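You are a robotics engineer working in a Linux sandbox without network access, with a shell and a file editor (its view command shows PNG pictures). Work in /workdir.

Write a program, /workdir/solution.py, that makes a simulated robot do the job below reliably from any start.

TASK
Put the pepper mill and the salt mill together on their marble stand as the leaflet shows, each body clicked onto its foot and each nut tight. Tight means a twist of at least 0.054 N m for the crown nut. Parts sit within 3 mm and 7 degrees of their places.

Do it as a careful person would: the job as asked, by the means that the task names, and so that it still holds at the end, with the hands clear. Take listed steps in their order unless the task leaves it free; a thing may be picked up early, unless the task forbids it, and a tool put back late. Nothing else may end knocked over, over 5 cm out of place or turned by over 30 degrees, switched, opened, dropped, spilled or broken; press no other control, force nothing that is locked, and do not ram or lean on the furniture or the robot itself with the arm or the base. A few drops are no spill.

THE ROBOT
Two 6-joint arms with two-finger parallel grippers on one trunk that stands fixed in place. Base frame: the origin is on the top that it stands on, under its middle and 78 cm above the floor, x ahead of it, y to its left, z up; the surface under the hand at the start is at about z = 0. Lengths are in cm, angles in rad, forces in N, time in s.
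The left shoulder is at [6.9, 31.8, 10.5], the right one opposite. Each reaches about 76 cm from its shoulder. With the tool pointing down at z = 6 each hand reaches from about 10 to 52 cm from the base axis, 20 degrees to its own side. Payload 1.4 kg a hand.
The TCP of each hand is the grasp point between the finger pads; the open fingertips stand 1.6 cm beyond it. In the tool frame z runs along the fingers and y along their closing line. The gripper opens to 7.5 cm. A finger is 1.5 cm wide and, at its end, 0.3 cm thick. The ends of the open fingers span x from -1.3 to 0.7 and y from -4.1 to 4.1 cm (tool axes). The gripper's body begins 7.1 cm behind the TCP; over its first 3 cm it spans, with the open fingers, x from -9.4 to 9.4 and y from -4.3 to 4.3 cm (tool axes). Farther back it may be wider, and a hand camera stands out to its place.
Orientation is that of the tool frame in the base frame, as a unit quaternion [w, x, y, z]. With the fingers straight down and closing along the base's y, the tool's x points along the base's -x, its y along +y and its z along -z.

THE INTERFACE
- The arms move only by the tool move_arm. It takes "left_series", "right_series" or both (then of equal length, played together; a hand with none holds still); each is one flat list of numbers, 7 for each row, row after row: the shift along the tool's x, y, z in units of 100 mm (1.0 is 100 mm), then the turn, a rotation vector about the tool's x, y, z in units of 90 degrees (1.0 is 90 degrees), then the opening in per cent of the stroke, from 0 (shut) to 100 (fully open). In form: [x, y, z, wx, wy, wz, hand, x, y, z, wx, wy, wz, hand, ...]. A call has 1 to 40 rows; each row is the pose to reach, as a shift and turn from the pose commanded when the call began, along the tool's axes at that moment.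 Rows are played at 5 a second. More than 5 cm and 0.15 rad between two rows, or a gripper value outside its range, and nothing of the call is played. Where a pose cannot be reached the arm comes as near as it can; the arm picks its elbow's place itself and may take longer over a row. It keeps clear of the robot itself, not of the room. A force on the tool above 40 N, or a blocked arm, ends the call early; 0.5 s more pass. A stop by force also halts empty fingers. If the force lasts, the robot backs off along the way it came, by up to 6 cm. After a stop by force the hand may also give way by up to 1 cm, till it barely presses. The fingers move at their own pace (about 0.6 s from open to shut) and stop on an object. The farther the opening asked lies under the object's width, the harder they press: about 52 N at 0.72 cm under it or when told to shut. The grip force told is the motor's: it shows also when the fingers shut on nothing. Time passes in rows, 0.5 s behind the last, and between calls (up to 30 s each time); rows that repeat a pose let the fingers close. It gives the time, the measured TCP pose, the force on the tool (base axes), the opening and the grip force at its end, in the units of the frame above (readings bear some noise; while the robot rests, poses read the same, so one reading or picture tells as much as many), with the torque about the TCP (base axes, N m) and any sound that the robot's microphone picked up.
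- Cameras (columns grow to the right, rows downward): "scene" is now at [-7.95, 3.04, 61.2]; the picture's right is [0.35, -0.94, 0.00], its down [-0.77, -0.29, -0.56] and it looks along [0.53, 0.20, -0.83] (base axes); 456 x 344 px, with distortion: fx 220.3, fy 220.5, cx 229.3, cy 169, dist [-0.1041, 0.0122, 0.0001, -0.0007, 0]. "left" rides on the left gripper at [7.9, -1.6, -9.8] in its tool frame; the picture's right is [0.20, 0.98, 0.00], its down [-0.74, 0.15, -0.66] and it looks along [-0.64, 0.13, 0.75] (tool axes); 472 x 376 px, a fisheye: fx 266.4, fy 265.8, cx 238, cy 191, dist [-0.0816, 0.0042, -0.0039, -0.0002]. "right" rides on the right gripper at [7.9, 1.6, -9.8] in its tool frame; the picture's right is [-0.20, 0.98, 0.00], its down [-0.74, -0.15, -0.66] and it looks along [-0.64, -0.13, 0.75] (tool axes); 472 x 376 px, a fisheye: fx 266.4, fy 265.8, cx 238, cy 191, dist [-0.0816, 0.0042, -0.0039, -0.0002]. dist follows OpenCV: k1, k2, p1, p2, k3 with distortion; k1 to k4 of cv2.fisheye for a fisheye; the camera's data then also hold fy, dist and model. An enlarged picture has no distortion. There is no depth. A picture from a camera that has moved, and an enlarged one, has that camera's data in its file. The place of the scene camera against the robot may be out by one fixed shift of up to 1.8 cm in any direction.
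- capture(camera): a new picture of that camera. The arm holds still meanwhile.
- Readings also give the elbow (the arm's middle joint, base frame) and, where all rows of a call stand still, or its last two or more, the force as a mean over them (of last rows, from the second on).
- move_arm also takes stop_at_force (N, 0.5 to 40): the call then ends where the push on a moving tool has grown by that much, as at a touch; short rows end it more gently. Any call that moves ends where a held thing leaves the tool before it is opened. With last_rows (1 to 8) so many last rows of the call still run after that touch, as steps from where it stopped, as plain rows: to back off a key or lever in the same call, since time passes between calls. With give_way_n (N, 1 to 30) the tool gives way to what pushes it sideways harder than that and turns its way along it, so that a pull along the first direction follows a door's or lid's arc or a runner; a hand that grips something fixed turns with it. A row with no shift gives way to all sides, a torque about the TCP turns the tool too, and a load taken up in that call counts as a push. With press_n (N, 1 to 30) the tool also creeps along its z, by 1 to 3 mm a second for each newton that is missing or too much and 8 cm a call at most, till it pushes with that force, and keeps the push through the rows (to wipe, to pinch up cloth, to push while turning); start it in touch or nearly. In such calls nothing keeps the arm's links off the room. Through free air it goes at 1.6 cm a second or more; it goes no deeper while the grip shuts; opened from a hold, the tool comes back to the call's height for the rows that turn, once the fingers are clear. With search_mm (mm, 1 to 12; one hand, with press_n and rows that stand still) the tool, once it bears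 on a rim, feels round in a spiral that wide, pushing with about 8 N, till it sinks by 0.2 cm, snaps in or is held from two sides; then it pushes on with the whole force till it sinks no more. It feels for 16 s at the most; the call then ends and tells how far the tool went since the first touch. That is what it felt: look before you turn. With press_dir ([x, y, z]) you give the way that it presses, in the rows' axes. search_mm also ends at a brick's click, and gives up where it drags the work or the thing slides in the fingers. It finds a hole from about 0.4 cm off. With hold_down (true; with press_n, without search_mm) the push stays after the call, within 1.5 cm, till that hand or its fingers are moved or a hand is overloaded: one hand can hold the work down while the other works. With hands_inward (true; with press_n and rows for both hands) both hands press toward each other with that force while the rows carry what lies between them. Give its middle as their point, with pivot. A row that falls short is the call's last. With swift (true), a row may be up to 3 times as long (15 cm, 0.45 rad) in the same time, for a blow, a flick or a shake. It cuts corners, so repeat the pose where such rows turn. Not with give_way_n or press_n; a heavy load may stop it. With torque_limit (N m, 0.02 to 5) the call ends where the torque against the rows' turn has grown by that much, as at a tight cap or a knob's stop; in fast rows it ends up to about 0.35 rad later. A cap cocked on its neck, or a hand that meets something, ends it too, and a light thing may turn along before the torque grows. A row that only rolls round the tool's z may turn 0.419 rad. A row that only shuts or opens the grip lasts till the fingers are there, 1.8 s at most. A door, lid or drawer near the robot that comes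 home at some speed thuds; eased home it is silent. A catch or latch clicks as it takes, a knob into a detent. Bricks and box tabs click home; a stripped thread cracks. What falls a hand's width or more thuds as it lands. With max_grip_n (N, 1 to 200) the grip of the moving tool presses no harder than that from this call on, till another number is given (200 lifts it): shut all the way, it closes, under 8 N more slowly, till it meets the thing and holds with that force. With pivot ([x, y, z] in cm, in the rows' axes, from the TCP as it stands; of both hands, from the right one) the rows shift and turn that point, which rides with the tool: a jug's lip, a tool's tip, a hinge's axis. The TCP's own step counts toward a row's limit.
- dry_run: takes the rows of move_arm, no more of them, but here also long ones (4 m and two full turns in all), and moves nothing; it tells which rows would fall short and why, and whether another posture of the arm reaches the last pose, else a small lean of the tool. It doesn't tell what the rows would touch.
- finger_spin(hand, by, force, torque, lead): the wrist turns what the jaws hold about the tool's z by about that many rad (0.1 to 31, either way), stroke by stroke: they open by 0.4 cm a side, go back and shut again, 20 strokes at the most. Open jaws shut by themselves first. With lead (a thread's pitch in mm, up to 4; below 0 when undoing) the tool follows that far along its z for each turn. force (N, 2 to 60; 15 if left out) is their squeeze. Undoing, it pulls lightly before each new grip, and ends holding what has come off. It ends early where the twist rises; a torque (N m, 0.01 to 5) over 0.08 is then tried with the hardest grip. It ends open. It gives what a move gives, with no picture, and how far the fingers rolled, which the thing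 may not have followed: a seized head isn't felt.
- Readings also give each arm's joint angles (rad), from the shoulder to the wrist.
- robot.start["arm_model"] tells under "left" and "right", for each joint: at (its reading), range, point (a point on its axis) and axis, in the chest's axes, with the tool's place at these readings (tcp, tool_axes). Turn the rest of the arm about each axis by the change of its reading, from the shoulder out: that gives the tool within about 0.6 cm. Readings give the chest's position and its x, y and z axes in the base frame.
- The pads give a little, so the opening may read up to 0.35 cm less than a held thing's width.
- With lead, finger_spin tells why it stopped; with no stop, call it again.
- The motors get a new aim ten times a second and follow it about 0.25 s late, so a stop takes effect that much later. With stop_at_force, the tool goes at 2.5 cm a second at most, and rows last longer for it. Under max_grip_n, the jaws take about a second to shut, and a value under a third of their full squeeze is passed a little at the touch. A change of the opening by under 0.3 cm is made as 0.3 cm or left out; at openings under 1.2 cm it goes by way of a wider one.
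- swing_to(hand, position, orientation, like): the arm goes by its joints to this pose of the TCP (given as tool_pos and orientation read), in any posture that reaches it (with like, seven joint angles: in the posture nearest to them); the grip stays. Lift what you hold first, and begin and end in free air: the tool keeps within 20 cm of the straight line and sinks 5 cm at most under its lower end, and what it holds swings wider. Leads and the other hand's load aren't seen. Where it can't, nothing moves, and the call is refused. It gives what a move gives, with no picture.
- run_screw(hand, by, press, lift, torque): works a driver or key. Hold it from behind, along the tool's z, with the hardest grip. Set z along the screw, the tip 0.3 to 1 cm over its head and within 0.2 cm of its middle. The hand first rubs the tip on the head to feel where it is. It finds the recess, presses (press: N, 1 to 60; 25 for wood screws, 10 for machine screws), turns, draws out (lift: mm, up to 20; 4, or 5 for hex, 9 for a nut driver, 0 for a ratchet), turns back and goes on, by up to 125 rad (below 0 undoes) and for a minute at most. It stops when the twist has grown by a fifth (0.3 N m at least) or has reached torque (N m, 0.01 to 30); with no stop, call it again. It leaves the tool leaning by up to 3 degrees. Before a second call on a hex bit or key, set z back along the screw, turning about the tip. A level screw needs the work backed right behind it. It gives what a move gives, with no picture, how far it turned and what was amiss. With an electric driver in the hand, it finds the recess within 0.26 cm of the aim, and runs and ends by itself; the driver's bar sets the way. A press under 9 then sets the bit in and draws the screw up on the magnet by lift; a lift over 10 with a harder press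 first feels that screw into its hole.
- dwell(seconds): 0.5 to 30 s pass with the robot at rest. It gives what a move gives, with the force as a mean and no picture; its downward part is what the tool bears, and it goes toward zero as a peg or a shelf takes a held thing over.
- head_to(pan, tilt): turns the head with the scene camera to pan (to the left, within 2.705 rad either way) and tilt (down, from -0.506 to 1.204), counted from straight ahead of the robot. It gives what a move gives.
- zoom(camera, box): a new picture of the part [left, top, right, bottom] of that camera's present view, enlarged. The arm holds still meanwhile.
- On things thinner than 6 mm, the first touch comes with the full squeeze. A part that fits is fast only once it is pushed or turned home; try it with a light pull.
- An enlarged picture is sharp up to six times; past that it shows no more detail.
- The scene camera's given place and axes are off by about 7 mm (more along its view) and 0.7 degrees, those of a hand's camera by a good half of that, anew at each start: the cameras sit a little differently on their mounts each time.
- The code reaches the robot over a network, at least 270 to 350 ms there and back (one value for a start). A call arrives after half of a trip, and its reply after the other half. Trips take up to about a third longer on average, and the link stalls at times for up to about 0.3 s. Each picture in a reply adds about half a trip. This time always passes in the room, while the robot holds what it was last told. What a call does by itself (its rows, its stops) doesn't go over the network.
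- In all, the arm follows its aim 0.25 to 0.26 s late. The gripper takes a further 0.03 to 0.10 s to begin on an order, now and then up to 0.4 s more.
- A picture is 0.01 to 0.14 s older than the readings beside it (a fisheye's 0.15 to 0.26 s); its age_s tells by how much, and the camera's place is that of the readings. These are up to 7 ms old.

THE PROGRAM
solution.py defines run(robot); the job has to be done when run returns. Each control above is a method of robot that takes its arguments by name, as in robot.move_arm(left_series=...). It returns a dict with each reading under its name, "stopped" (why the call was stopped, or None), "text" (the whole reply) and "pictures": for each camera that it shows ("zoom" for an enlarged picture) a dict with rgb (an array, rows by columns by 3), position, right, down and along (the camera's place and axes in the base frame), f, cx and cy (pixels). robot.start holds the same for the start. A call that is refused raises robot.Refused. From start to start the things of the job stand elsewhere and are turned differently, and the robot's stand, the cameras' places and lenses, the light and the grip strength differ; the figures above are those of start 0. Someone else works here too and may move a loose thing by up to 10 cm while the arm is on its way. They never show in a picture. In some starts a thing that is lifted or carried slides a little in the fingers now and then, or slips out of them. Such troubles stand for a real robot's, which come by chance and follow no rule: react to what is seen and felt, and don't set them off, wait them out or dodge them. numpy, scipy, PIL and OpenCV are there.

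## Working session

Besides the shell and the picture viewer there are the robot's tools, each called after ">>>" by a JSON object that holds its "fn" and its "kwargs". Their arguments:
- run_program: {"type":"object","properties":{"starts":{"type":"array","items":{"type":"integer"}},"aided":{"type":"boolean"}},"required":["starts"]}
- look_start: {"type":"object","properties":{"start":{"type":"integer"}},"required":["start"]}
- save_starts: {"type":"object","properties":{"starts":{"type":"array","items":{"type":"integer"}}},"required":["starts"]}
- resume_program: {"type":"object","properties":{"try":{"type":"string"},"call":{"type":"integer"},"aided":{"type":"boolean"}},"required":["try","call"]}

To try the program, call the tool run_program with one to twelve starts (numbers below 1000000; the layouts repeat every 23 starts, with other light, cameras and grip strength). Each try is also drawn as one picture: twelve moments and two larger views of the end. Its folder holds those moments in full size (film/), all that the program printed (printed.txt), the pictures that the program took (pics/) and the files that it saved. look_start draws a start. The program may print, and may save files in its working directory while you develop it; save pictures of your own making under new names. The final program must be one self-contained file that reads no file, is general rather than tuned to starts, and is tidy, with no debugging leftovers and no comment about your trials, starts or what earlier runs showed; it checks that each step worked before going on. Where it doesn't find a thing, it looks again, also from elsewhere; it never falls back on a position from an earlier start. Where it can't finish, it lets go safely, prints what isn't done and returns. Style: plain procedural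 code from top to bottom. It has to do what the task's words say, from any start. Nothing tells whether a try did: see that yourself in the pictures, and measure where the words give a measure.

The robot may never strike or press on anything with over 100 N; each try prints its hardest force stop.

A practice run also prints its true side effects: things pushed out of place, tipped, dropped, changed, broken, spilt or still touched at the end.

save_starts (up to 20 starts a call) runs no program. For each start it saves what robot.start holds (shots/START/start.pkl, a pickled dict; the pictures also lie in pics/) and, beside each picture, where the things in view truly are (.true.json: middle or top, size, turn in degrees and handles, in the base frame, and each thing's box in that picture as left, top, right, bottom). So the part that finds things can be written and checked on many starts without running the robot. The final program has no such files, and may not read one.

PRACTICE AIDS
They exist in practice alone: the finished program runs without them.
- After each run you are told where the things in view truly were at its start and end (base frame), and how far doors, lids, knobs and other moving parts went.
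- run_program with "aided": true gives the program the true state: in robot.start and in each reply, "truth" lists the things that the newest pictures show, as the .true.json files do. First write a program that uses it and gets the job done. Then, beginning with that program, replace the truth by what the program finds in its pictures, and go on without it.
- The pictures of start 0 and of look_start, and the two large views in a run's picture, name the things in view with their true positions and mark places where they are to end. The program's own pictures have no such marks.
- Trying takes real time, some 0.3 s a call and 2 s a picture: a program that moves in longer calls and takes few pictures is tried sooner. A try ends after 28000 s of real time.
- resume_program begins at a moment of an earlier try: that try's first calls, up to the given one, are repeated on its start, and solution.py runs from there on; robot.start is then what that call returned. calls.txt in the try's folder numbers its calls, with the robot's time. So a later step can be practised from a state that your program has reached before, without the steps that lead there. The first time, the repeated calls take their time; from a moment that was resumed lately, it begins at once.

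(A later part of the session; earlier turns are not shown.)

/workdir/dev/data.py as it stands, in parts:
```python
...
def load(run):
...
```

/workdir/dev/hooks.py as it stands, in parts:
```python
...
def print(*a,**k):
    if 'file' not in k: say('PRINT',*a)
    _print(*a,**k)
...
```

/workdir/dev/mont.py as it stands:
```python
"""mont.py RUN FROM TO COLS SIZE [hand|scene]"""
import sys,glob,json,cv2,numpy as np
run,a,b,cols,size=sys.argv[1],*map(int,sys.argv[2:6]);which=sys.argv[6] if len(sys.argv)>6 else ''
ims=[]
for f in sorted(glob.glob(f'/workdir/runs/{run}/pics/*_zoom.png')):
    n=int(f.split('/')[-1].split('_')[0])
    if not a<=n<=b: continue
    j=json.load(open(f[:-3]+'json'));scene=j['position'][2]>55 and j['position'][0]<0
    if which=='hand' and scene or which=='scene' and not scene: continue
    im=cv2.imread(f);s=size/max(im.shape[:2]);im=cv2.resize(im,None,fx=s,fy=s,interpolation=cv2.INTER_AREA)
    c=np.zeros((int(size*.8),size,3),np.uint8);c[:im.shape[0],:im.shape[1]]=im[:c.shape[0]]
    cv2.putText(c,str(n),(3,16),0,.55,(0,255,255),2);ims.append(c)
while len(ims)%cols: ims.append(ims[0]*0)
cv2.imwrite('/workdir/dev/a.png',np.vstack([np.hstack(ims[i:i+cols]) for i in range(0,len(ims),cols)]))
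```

View /workdir/runs/034_start94/film.png

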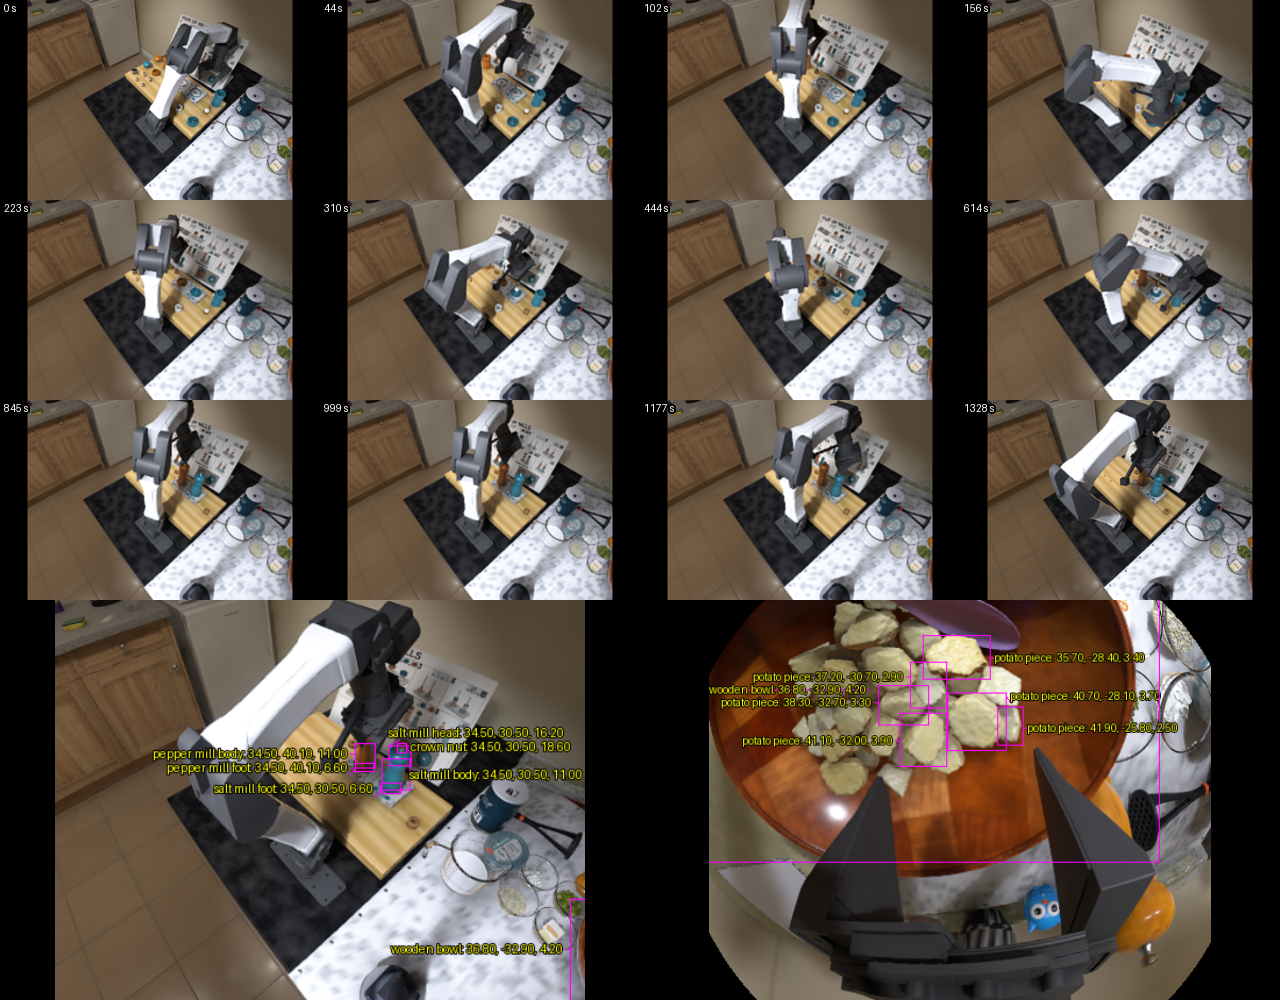

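View /workdir/runs/034_start85/film.png

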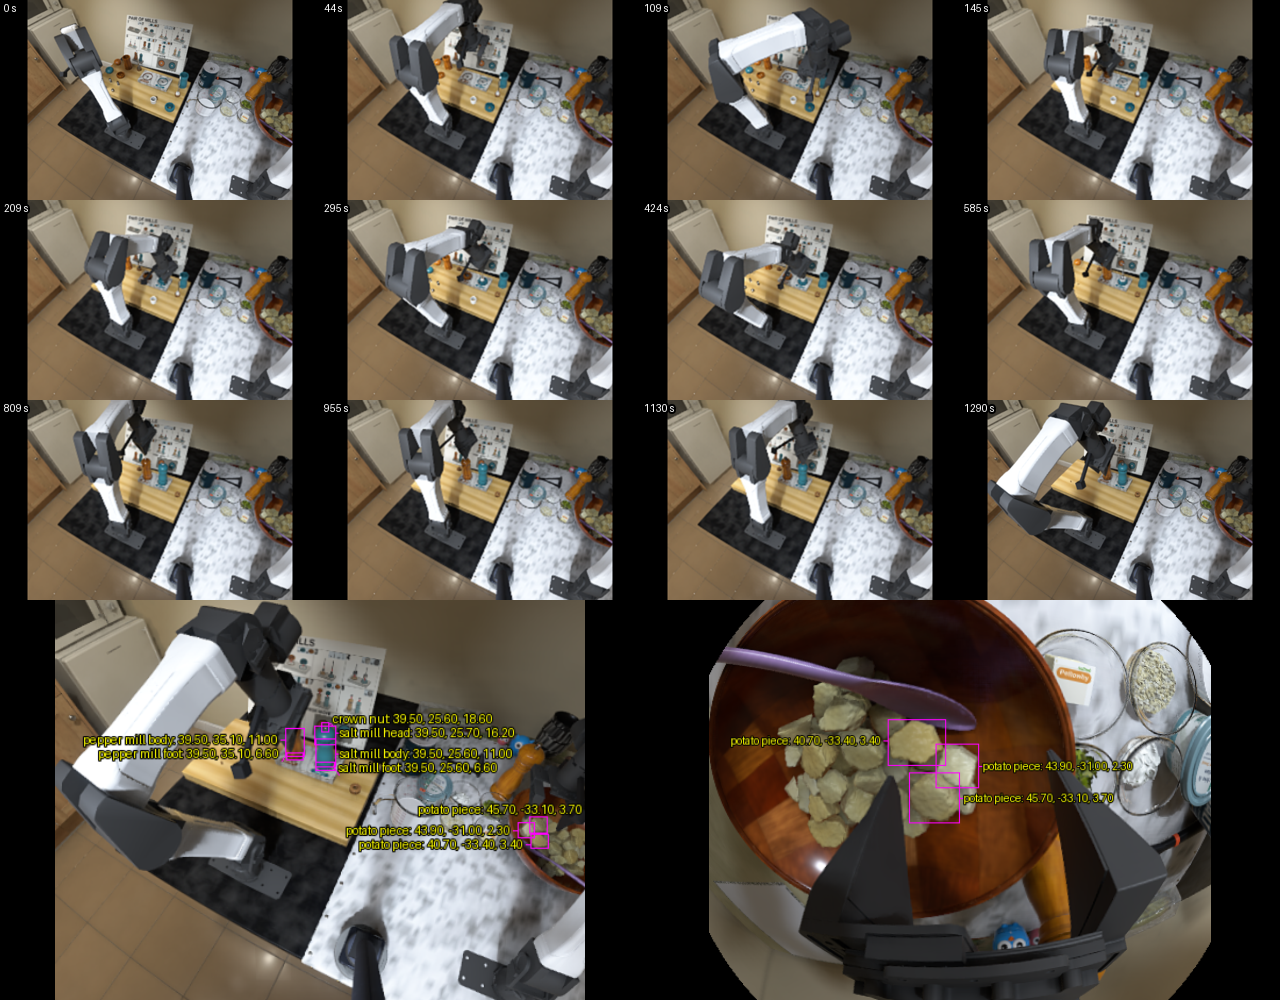

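```bash
cd /workdir; ls runs/034_start85/film runs/034_start94/film | head -40; for s in 85 94; do ls runs/034_start$s/pics/*.png | tail -8; done
```

```text
runs/034_start85/film:
00_0s.png
01_44s.png
02_109s.png
03_145s.png
04_209s.png
05_295s.png
06_424s.png
07_585s.png
08_809s.png
09_955s.png
10_1130s.png
11_1290s.png

runs/034_start94/film:
00_0s.png
01_44s.png
02_102s.png
03_156s.png
04_223s.png
05_310s.png
06_444s.png
07_614s.png
08_845s.png
09_999s.png
10_1177s.png
11_1328s.png
runs/034_start85/pics/538_zoom.png
runs/034_start85/pics/539_zoom.png
runs/034_start85/pics/546_zoom.png
runs/034_start85/pics/547_zoom.png
runs/034_start85/pics/549_zoom.png
runs/034_start85/pics/550_zoom.png
runs/034_start85/pics/553_zoom.png
runs/034_start85/pics/554_zoom.png
runs/034_start94/pics/554_zoom.png
runs/034_start94/pics/555_zoom.png
runs/034_start94/pics/562_zoom.png
runs/034_start94/pics/563_zoom.png
runs/034_start94/pics/565_zoom.png
runs/034_start94/pics/566_zoom.png
runs/034_start94/pics/569_zoom.png
runs/034_start94/pics/570_zoom.png
```

```bash
cd /workdir && cmp solution.py <(cat src/*.py) && echo same && wc -l solution.py && python3 -m py_compile solution.py && echo compiled; grep -nE "open\(|np\.load|pickle|imwrite|\.save\(|truth" solution.py | head; ls -d */034_start94 034_start94 2>/dev/null; python3 dev/mont.py 034_start94 540 570 6 270; ls -la dev/a.png
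```

```text
same
1898 solution.py
compiled
990:def in_the_open(X):
1008:            free &= in_the_open(tile + shifts)
1824:    usable = in_the_open(places) & (beyond_area(places) < 0) & (flat_distance(places, S.arm.points[0]) > 23)
runs/034_start94
-rw-r--r-- 1 agent agent 895088 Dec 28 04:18 dev/a.png
```

View /workdir/dev/a.png

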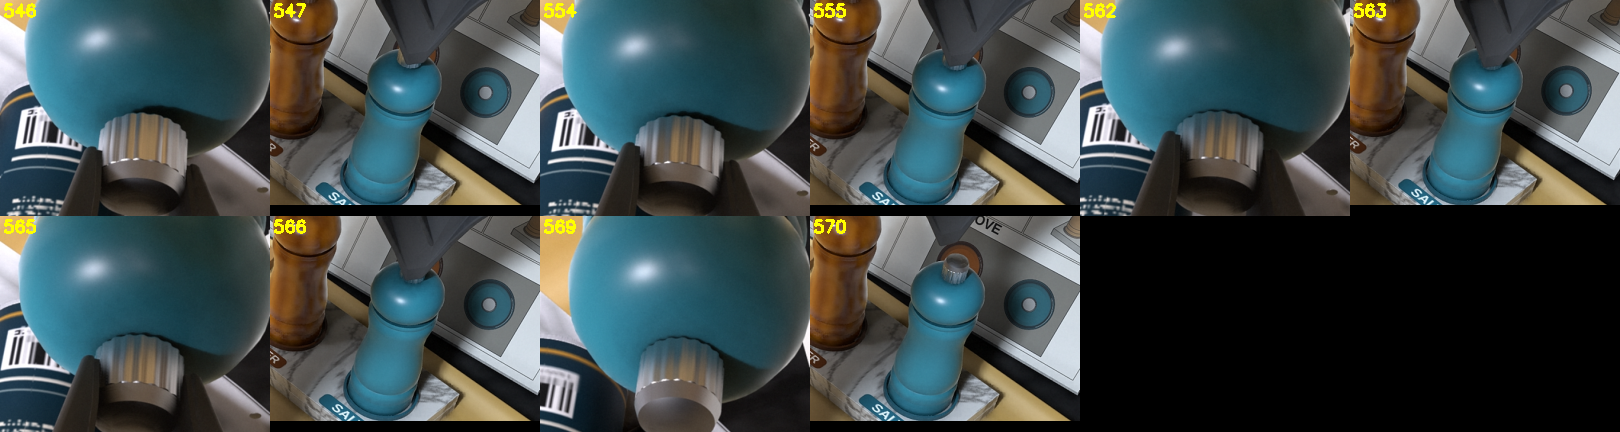

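```bash
cd /workdir && grep -n "finger_spin" runs/034_start94/calls.txt | cut -c1-200; tail -25 runs/034_start94/printed.txt; ls runs/034_start94/pics | grep png | tr '\n' ' ' | tail -c 3500
```

```text
The twist on the pepper nut reads 0.14 N m.
The twist on the salt nut reads 0.15 N m.
Both mills are assembled.
000_left.png 000_right.png 000_scene.png 005_zoom.png 006_zoom.png 007_zoom.png 011_zoom.png 014_zoom.png 016_zoom.png 019_zoom.png 021_zoom.png 024_zoom.png 026_zoom.png 029_zoom.png 031_zoom.png 035_zoom.png 037_zoom.png 039_zoom.png 042_zoom.png 044_zoom.png 046_zoom.png 049_zoom.png 052_zoom.png 054_zoom.png 057_zoom.png 059_zoom.png 062_zoom.png 064_zoom.png 070_zoom.png 071_zoom.png 075_zoom.png 076_zoom.png 078_zoom.png 079_zoom.png 083_zoom.png 084_zoom.png 087_zoom.png 089_zoom.png 097_zoom.png 098_zoom.png 101_zoom.png 102_zoom.png 105_zoom.png 106_zoom.png 109_zoom.png 110_zoom.png 113_zoom.png 114_zoom.png 117_zoom.png 119_zoom.png 126_zoom.png 127_zoom.png 129_zoom.png 130_zoom.png 134_zoom.png 135_zoom.png 138_zoom.png 139_zoom.png 142_zoom.png 143_zoom.png 145_zoom.png 146_zoom.png 150_zoom.png 151_zoom.png 153_zoom.png 155_zoom.png 163_zoom.png 164_zoom.png 167_zoom.png 168_zoom.png 171_zoom.png 172_zoom.png 176_zoom.png 177_zoom.png 179_zoom.png 180_zoom.png 183_zoom.png 184_zoom.png 187_zoom.png 189_zoom.png 195_zoom.png 196_zoom.png 198_zoom.png 199_zoom.png 202_zoom.png 203_zoom.png 207_zoom.png 208_zoom.png 210_zoom.png 211_zoom.png 214_zoom.png 215_zoom.png 217_zoom.png 220_zoom.png 224_zoom.png 225_zoom.png 227_zoom.png 228_zoom.png 232_zoom.png 233_zoom.png 235_zoom.png 236_zoom.png 238_zoom.png 239_zoom.png 242_zoom.png 243_zoom.png 246_zoom.png 248_zoom.png 253_zoom.png 254_zoom.png 259_zoom.png 260_zoom.png 262_zoom.png 263_zoom.png 266_zoom.png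 267_zoom.png 270_zoom.png 271_zoom.png 274_zoom.png 276_zoom.png 281_zoom.png 282_zoom.png 285_zoom.png 286_zoom.png 289_zoom.png 290_zoom.png 293_zoom.png 294_zoom.png 297_zoom.png 298_zoom.png 300_zoom.png 303_zoom.png 309_zoom.png 310_zoom.png 312_zoom.png 313_zoom.png 317_zoom.png 318_zoom.png 320_zoom.png 321_zoom.png 328_zoom.png 329_zoom.png 331_zoom.png 333_zoom.png 339_zoom.png 340_zoom.png 342_zoom.png 343_zoom.png 345_zoom.png 346_zoom.png 348_zoom.png 349_zoom.png 351_zoom.png 352_zoom.png 361_zoom.png 362_zoom.png 364_zoom.png 366_zoom.png 374_zoom.png 375_zoom.png 379_zoom.png 380_zoom.png 382_zoom.png 383_zoom.png 385_zoom.png 386_zoom.png 388_zoom.png 389_zoom.png 391_zoom.png 392_zoom.png 396_zoom.png 397_zoom.png 399_zoom.png 401_zoom.png 406_zoom.png 407_zoom.png 410_zoom.png 411_zoom.png 415_zoom.png 416_zoom.png 418_zoom.png 419_zoom.png 421_zoom.png 422_zoom.png 424_zoom.png 425_zoom.png 427_zoom.png 428_zoom.png 431_zoom.png 432_zoom.png 434_zoom.png 436_zoom.png 443_zoom.png 444_zoom.png 448_zoom.png 449_zoom.png 451_zoom.png 452_zoom.png 455_zoom.png 456_zoom.png 458_zoom.png 459_zoom.png 468_zoom.png 469_zoom.png 476_zoom.png 477_zoom.png 483_zoom.png 484_zoom.png 491_zoom.png 492_zoom.png 494_zoom.png 495_zoom.png 497_zoom.png 498_zoom.png 502_zoom.png 503_zoom.png 505_zoom.png 507_zoom.png 512_zoom.png 513_zoom.png 516_zoom.png 517_zoom.png 519_zoom.png 520_zoom.png 523_zoom.png 524_zoom.png 527_zoom.png 528_zoom.png 530_zoom.png 531_zoom.png 538_zoom.png 539_zoom.png 546_zoom.png 547_zoom.png 554_zoom.png 555_zoom.png 562_zoom.png 563_zoom.png 565_zoom.png 566_zoom.png 569_zoom.png 570_zoom.png 
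```

```bash
cd /workdir && python3 dev/mont.py 034_start94 474 503 6 270; ls runs/034_start94/film
```

```text
00_0s.png
01_44s.png
02_102s.png
03_156s.png
04_223s.png
05_310s.png
06_444s.png
07_614s.png
08_845s.png
09_999s.png
10_1177s.png
11_1328s.png
```

View /workdir/dev/a.png

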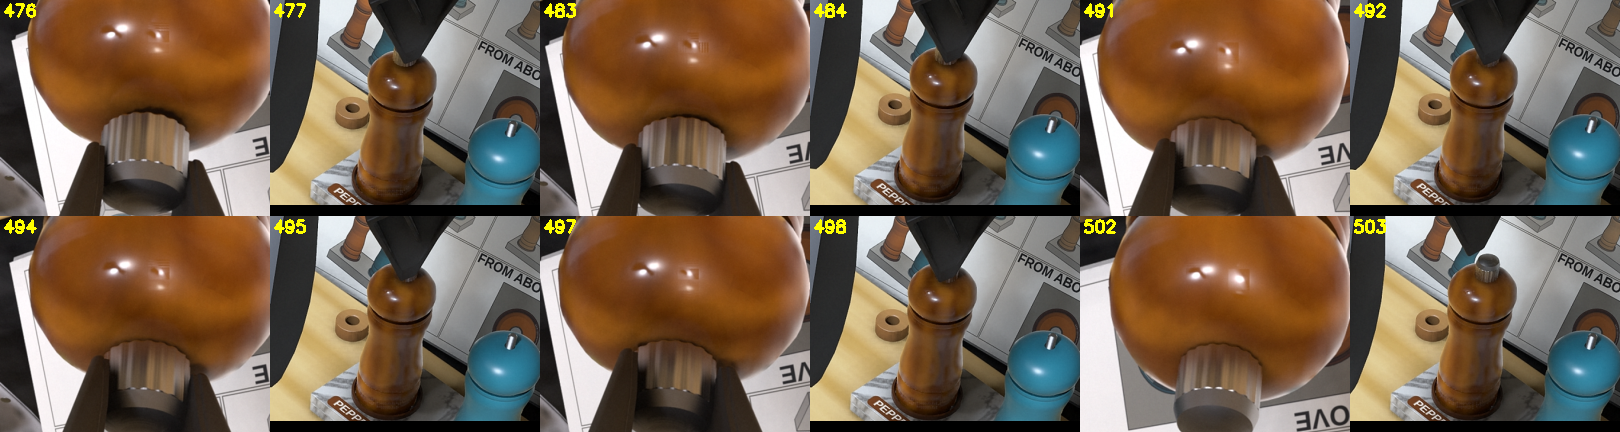

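```bash
cd /workdir && sed -n 1,40p solution.py; grep -niE "wood|holder|collar|rest" solution.py | head -20; ls runs/034_start94 | head -20; python3 - <<'E'
import json,glob
f=sorted(glob.glob('shots/*/pics/000_scene.true.json'))[:1]
print(f)
if f:
    d=json.load(open(f[0]))
    print(json.dumps(d)[:3000])
E
```

```text
"""Assemble the pepper mill and the salt mill on their marble stand with the left arm.

The arm is calibrated against the stand, every part is found by matching its outline in
the hand camera's pictures, and each one is steered onto its mill by sight.
Lengths are in cm, angles in rad.
"""
from types import SimpleNamespace

import cv2
import numpy as np
from scipy.spatial import ConvexHull
from scipy.spatial.transform import Rotation

UP = np.array([0.0, 0.0, 1.0])
DEG = np.pi / 180

# Sections of the turned parts as (radius, height), anticlockwise.
PROFILE = {
    'foot': [(.65, 0), (2.49, 0), (2.49, 1.3), (1.99, 1.3), (1.99, 1.77), (1.88, 1.9), (1.75, 1.9),
             (1.68, 1.8), (1.68, .4), (.65, .4)],
    'shaft': [(0, 1.2), (1.11, 1.2), (1.13, 1.48), (.7, 2.71), (.3, 2.71), (.3, 12.72),
              (.28, 12.72), (.28, 13.89), (.18, 14), (0, 14)],
    'ring': [(1.2, 0), (1.5, 0), (1.6, .09), (1.6, 2.51), (1.5, 2.6), (1.3, 2.6), (1.2, 2.49)],
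    'spring': [(.49, 0), (.56, 0), (.59, .07), (.59, 2.73), (.56, 2.8), (.49, 2.8), (.46, 2.73), (.46, .07)],
    'body': [(2.05, 0), (2.51, 0), (2.51, 1), (2.47, 1.14), (2.5, 1.6), (2.46, 2.52), (2.19, 4), (2.08, 5.22),
             (2.22, 6.28), (2.43, 7.43), (2.38, 7.9), (2.29, 8.2), (1.79, 8.2), (1.65, 1)],
    'head': [(.35, 0), (1.5, 0), (1.57, .48), (2.06, .59), (2.44, 1.08), (2.54, 1.67), (2.42, 2.27),
             (2.05, 2.83), (1.31, 3.22), (.35, 3.3)],
    'nut': [(0, 0), (.84, 0), (.84, 1.02), (.74, 1.33), (.39, 1.53), (0, 1.6)],
    'cone': [(0, 1.2), (1.11, 1.2), (1.13, 1.48), (.7, 2.71), (0, 2.71)],
    'holder': [(.6, 0), (1.5, 0), (1.5, 1.15), (1.42, 1.25), (.6, 1.25)],
    'rim': [(2.66, 0), (2.88, 0), (2.88, .4), (2.66, .4)],
}
PROFILE = {kind: np.array(points, float) for kind, points in PROFILE.items()}

# The stand's frame lies in the middle of its top, with the labels at -x and pepper at +y.
STAND_HALF = (4.59, 9.0)
STAND_THICK = 2.0
SEAT_Y = {'pepper': 4.8, 'salt': -4.8}
LABEL_X, LABEL_HALF = -3.77, (0.64, 2.66)
31:    'holder': [(.6, 0), (1.5, 0), (1.5, 1.15), (1.42, 1.25), (.6, 1.25)],
50:WOODEN = ('body', 'foot', 'head')
367:    """Open or shut the jaws with the joints resting in the middle of their friction."""
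368:    rest = S.q - DROOP
369:    play([rest] * 3, [S.opening, opening, opening], **options)
373:        play([rest] * 2)
653:def nearest_edges(cam, edges, width):
692:                normals, offset, strength = nearest_edges(cam, edges, width)
887:    S.robot, S.parts, S.holders, S.held, S.area = robot, {}, {}, None, None
939:    wood = ['salt'] if colour[0] < -0.4 else ['pepper'] if colour[0] > 0.17 and colour[1] > 0.05 else []
940:    if kind in WOODEN:
941:        return wood
942:    if wood or colour[1] > (0.08 if kind == 'ring' else -0.08):
950:    return radius('holder' if kind == 'shaft' else kind)
953:def in_holder(part):
957:def holder_under(shaft):
958:    return thing('holder', np.r_[on_axis(shaft, 1.2)[:2], board_z()])
964:    centres, pieces = core(part) + shifts, [part, holder_under(part)] if in_holder(part) else [part]
1065:    holder = [holder_under(part)] if in_holder(part) else []
1068:        cam.pos = cam.pos - best_shift([cam], holder + [mark], others, 1.8, cam.R)[0]
calls.txt
film
film.png
pics
printed.txt
solution.py
['shots/0/pics/000_scene.true.json']
{"time_s": 0.0, "things": [{"name": "pepper mill foot", "centre": [35.0, 51.2, 4.6], "size": [5.0, 5.0, 1.9], "yaw": -90.0, "tilt": 0, "foot_top_z": [3.6, 5.5], "box": [142, 124, 156, 136]}, {"name": "silver cone shaft", "centre": [44.5, 43.9, 10.6], "size": [2.2, 2.2, 14.0], "yaw": -91.0, "tilt": 0, "foot_top_z": [3.7, 17.6], "box": [170, 87, 181, 119]}, {"name": "silver burr ring", "centre": [26.0, 59.7, 4.9], "size": [3.2, 3.2, 2.6], "yaw": -90.0, "tilt": 0, "foot_top_z": [3.6, 6.2], "box": [115, 134, 121, 144]}, {"name": "mill spring", "centre": [28.5, 53.7, 5.0], "size": [1.2, 1.2, 2.8], "yaw": -90.0, "tilt": 0, "foot_top_z": [3.6, 6.4]}, {"name": "pepper mill head", "centre": [43.5, 59.4, 5.3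], "size": [5.1, 5.1, 3.3], "yaw": -90.0, "tilt": 0, "foot_top_z": [3.6, 6.9], "box": [137, 102, 150, 114]}, {"name": "salt mill foot", "centre": [26.5, 15.7, 4.6], "size": [5.0, 5.0, 1.9], "yaw": -90.0, "tilt": 0, "foot_top_z": [3.6, 5.5], "box": [222, 169, 238, 184]}, {"name": "white cone shaft", "centre": [35.7, 15.0, 10.6], "size": [2.2, 2.2, 14.0], "yaw": -90.0, "tilt": 0, "foot_top_z": [3.7, 17.6], "box": [238, 126, 245, 157]}, {"name": "white burr ring", "centre": [26.5, 24.7, 4.9], "size": [3.2, 3.2, 2.6], "yaw": -90.0, "tilt": 0, "foot_top_z": [3.6, 6.2], "box": [198, 161, 209, 173]}, {"name": "mill spring", "centre": [28.5, 48.2, 5.0], "size": [1.2, 1.2, 2.8], "yaw": -90.0, "tilt": 0, "foot_top_z": [3.6, 6.4]}, {"name": "salt mill head", "centre": [35.0, 59.4, 5.3], "size": [5.1, 5.1, 3.3], "yaw": -90.0, "tilt": 0, "foot_top_z": [3.6, 6.9], "box": [123, 116, 137, 128]}, {"name": "pepper mill body", "centre": [43.5, 51.2, 7.7], "size": [5.0, 5.0, 8.2], "yaw": -90.0, "tilt": 0, "foot_top_z": [3.6, 11.8], "box": [150, 95, 168, 121]}, {"name": "crown nut", "centre": [23.3, 53.7, 4.4], "size": [1.7, 1.7, 1.6], "yaw": -90.0, "tilt": 0, "foot_top_z": [3.6, 5.2]}, {"name": "salt mill body", "centre": [43.5, 15.0, 7.7], "size": [5.0, 5.0, 8.2], "yaw": -90.0, "tilt": 0, "foot_top_z": [3.6, 11.8], "box": [241, 119, 258, 146]}, {"name": "crown nut", "centre": [23.3, 48.2, 4.4], "size": [1.7, 1.7, 1.6], "yaw": -90.0, "tilt": 0, "foot_top_z": [3.6, 5.2]}, {"name": "potato piece", "centre": [40.7, -33.4, 3.4], "size": [3.6, 3.3, 2.6], "yaw": -87.0, "tilt": 8, "foot_top_z": [1.9, 5.0], "box": [381, 184, 394, 195]}, {"name": "potato piece", "centre": [45.7, -33.1, 3.7], "size": [3.5, 4.1, 2.5], "yaw": -82.0, "tilt": 6, "foot_top_z": [2.2, 5.2], "box": [380, 170, 393, 183]}]}
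```

View /workdir/runs/034_start94/pics/005_zoom.png

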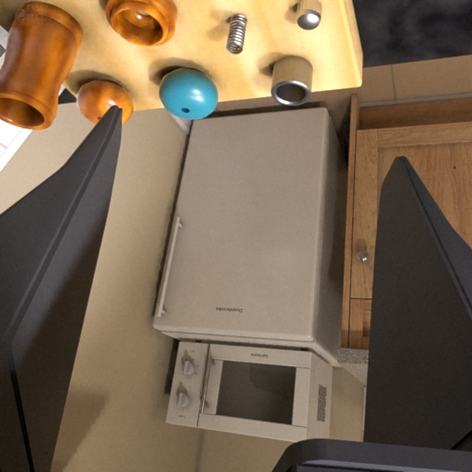

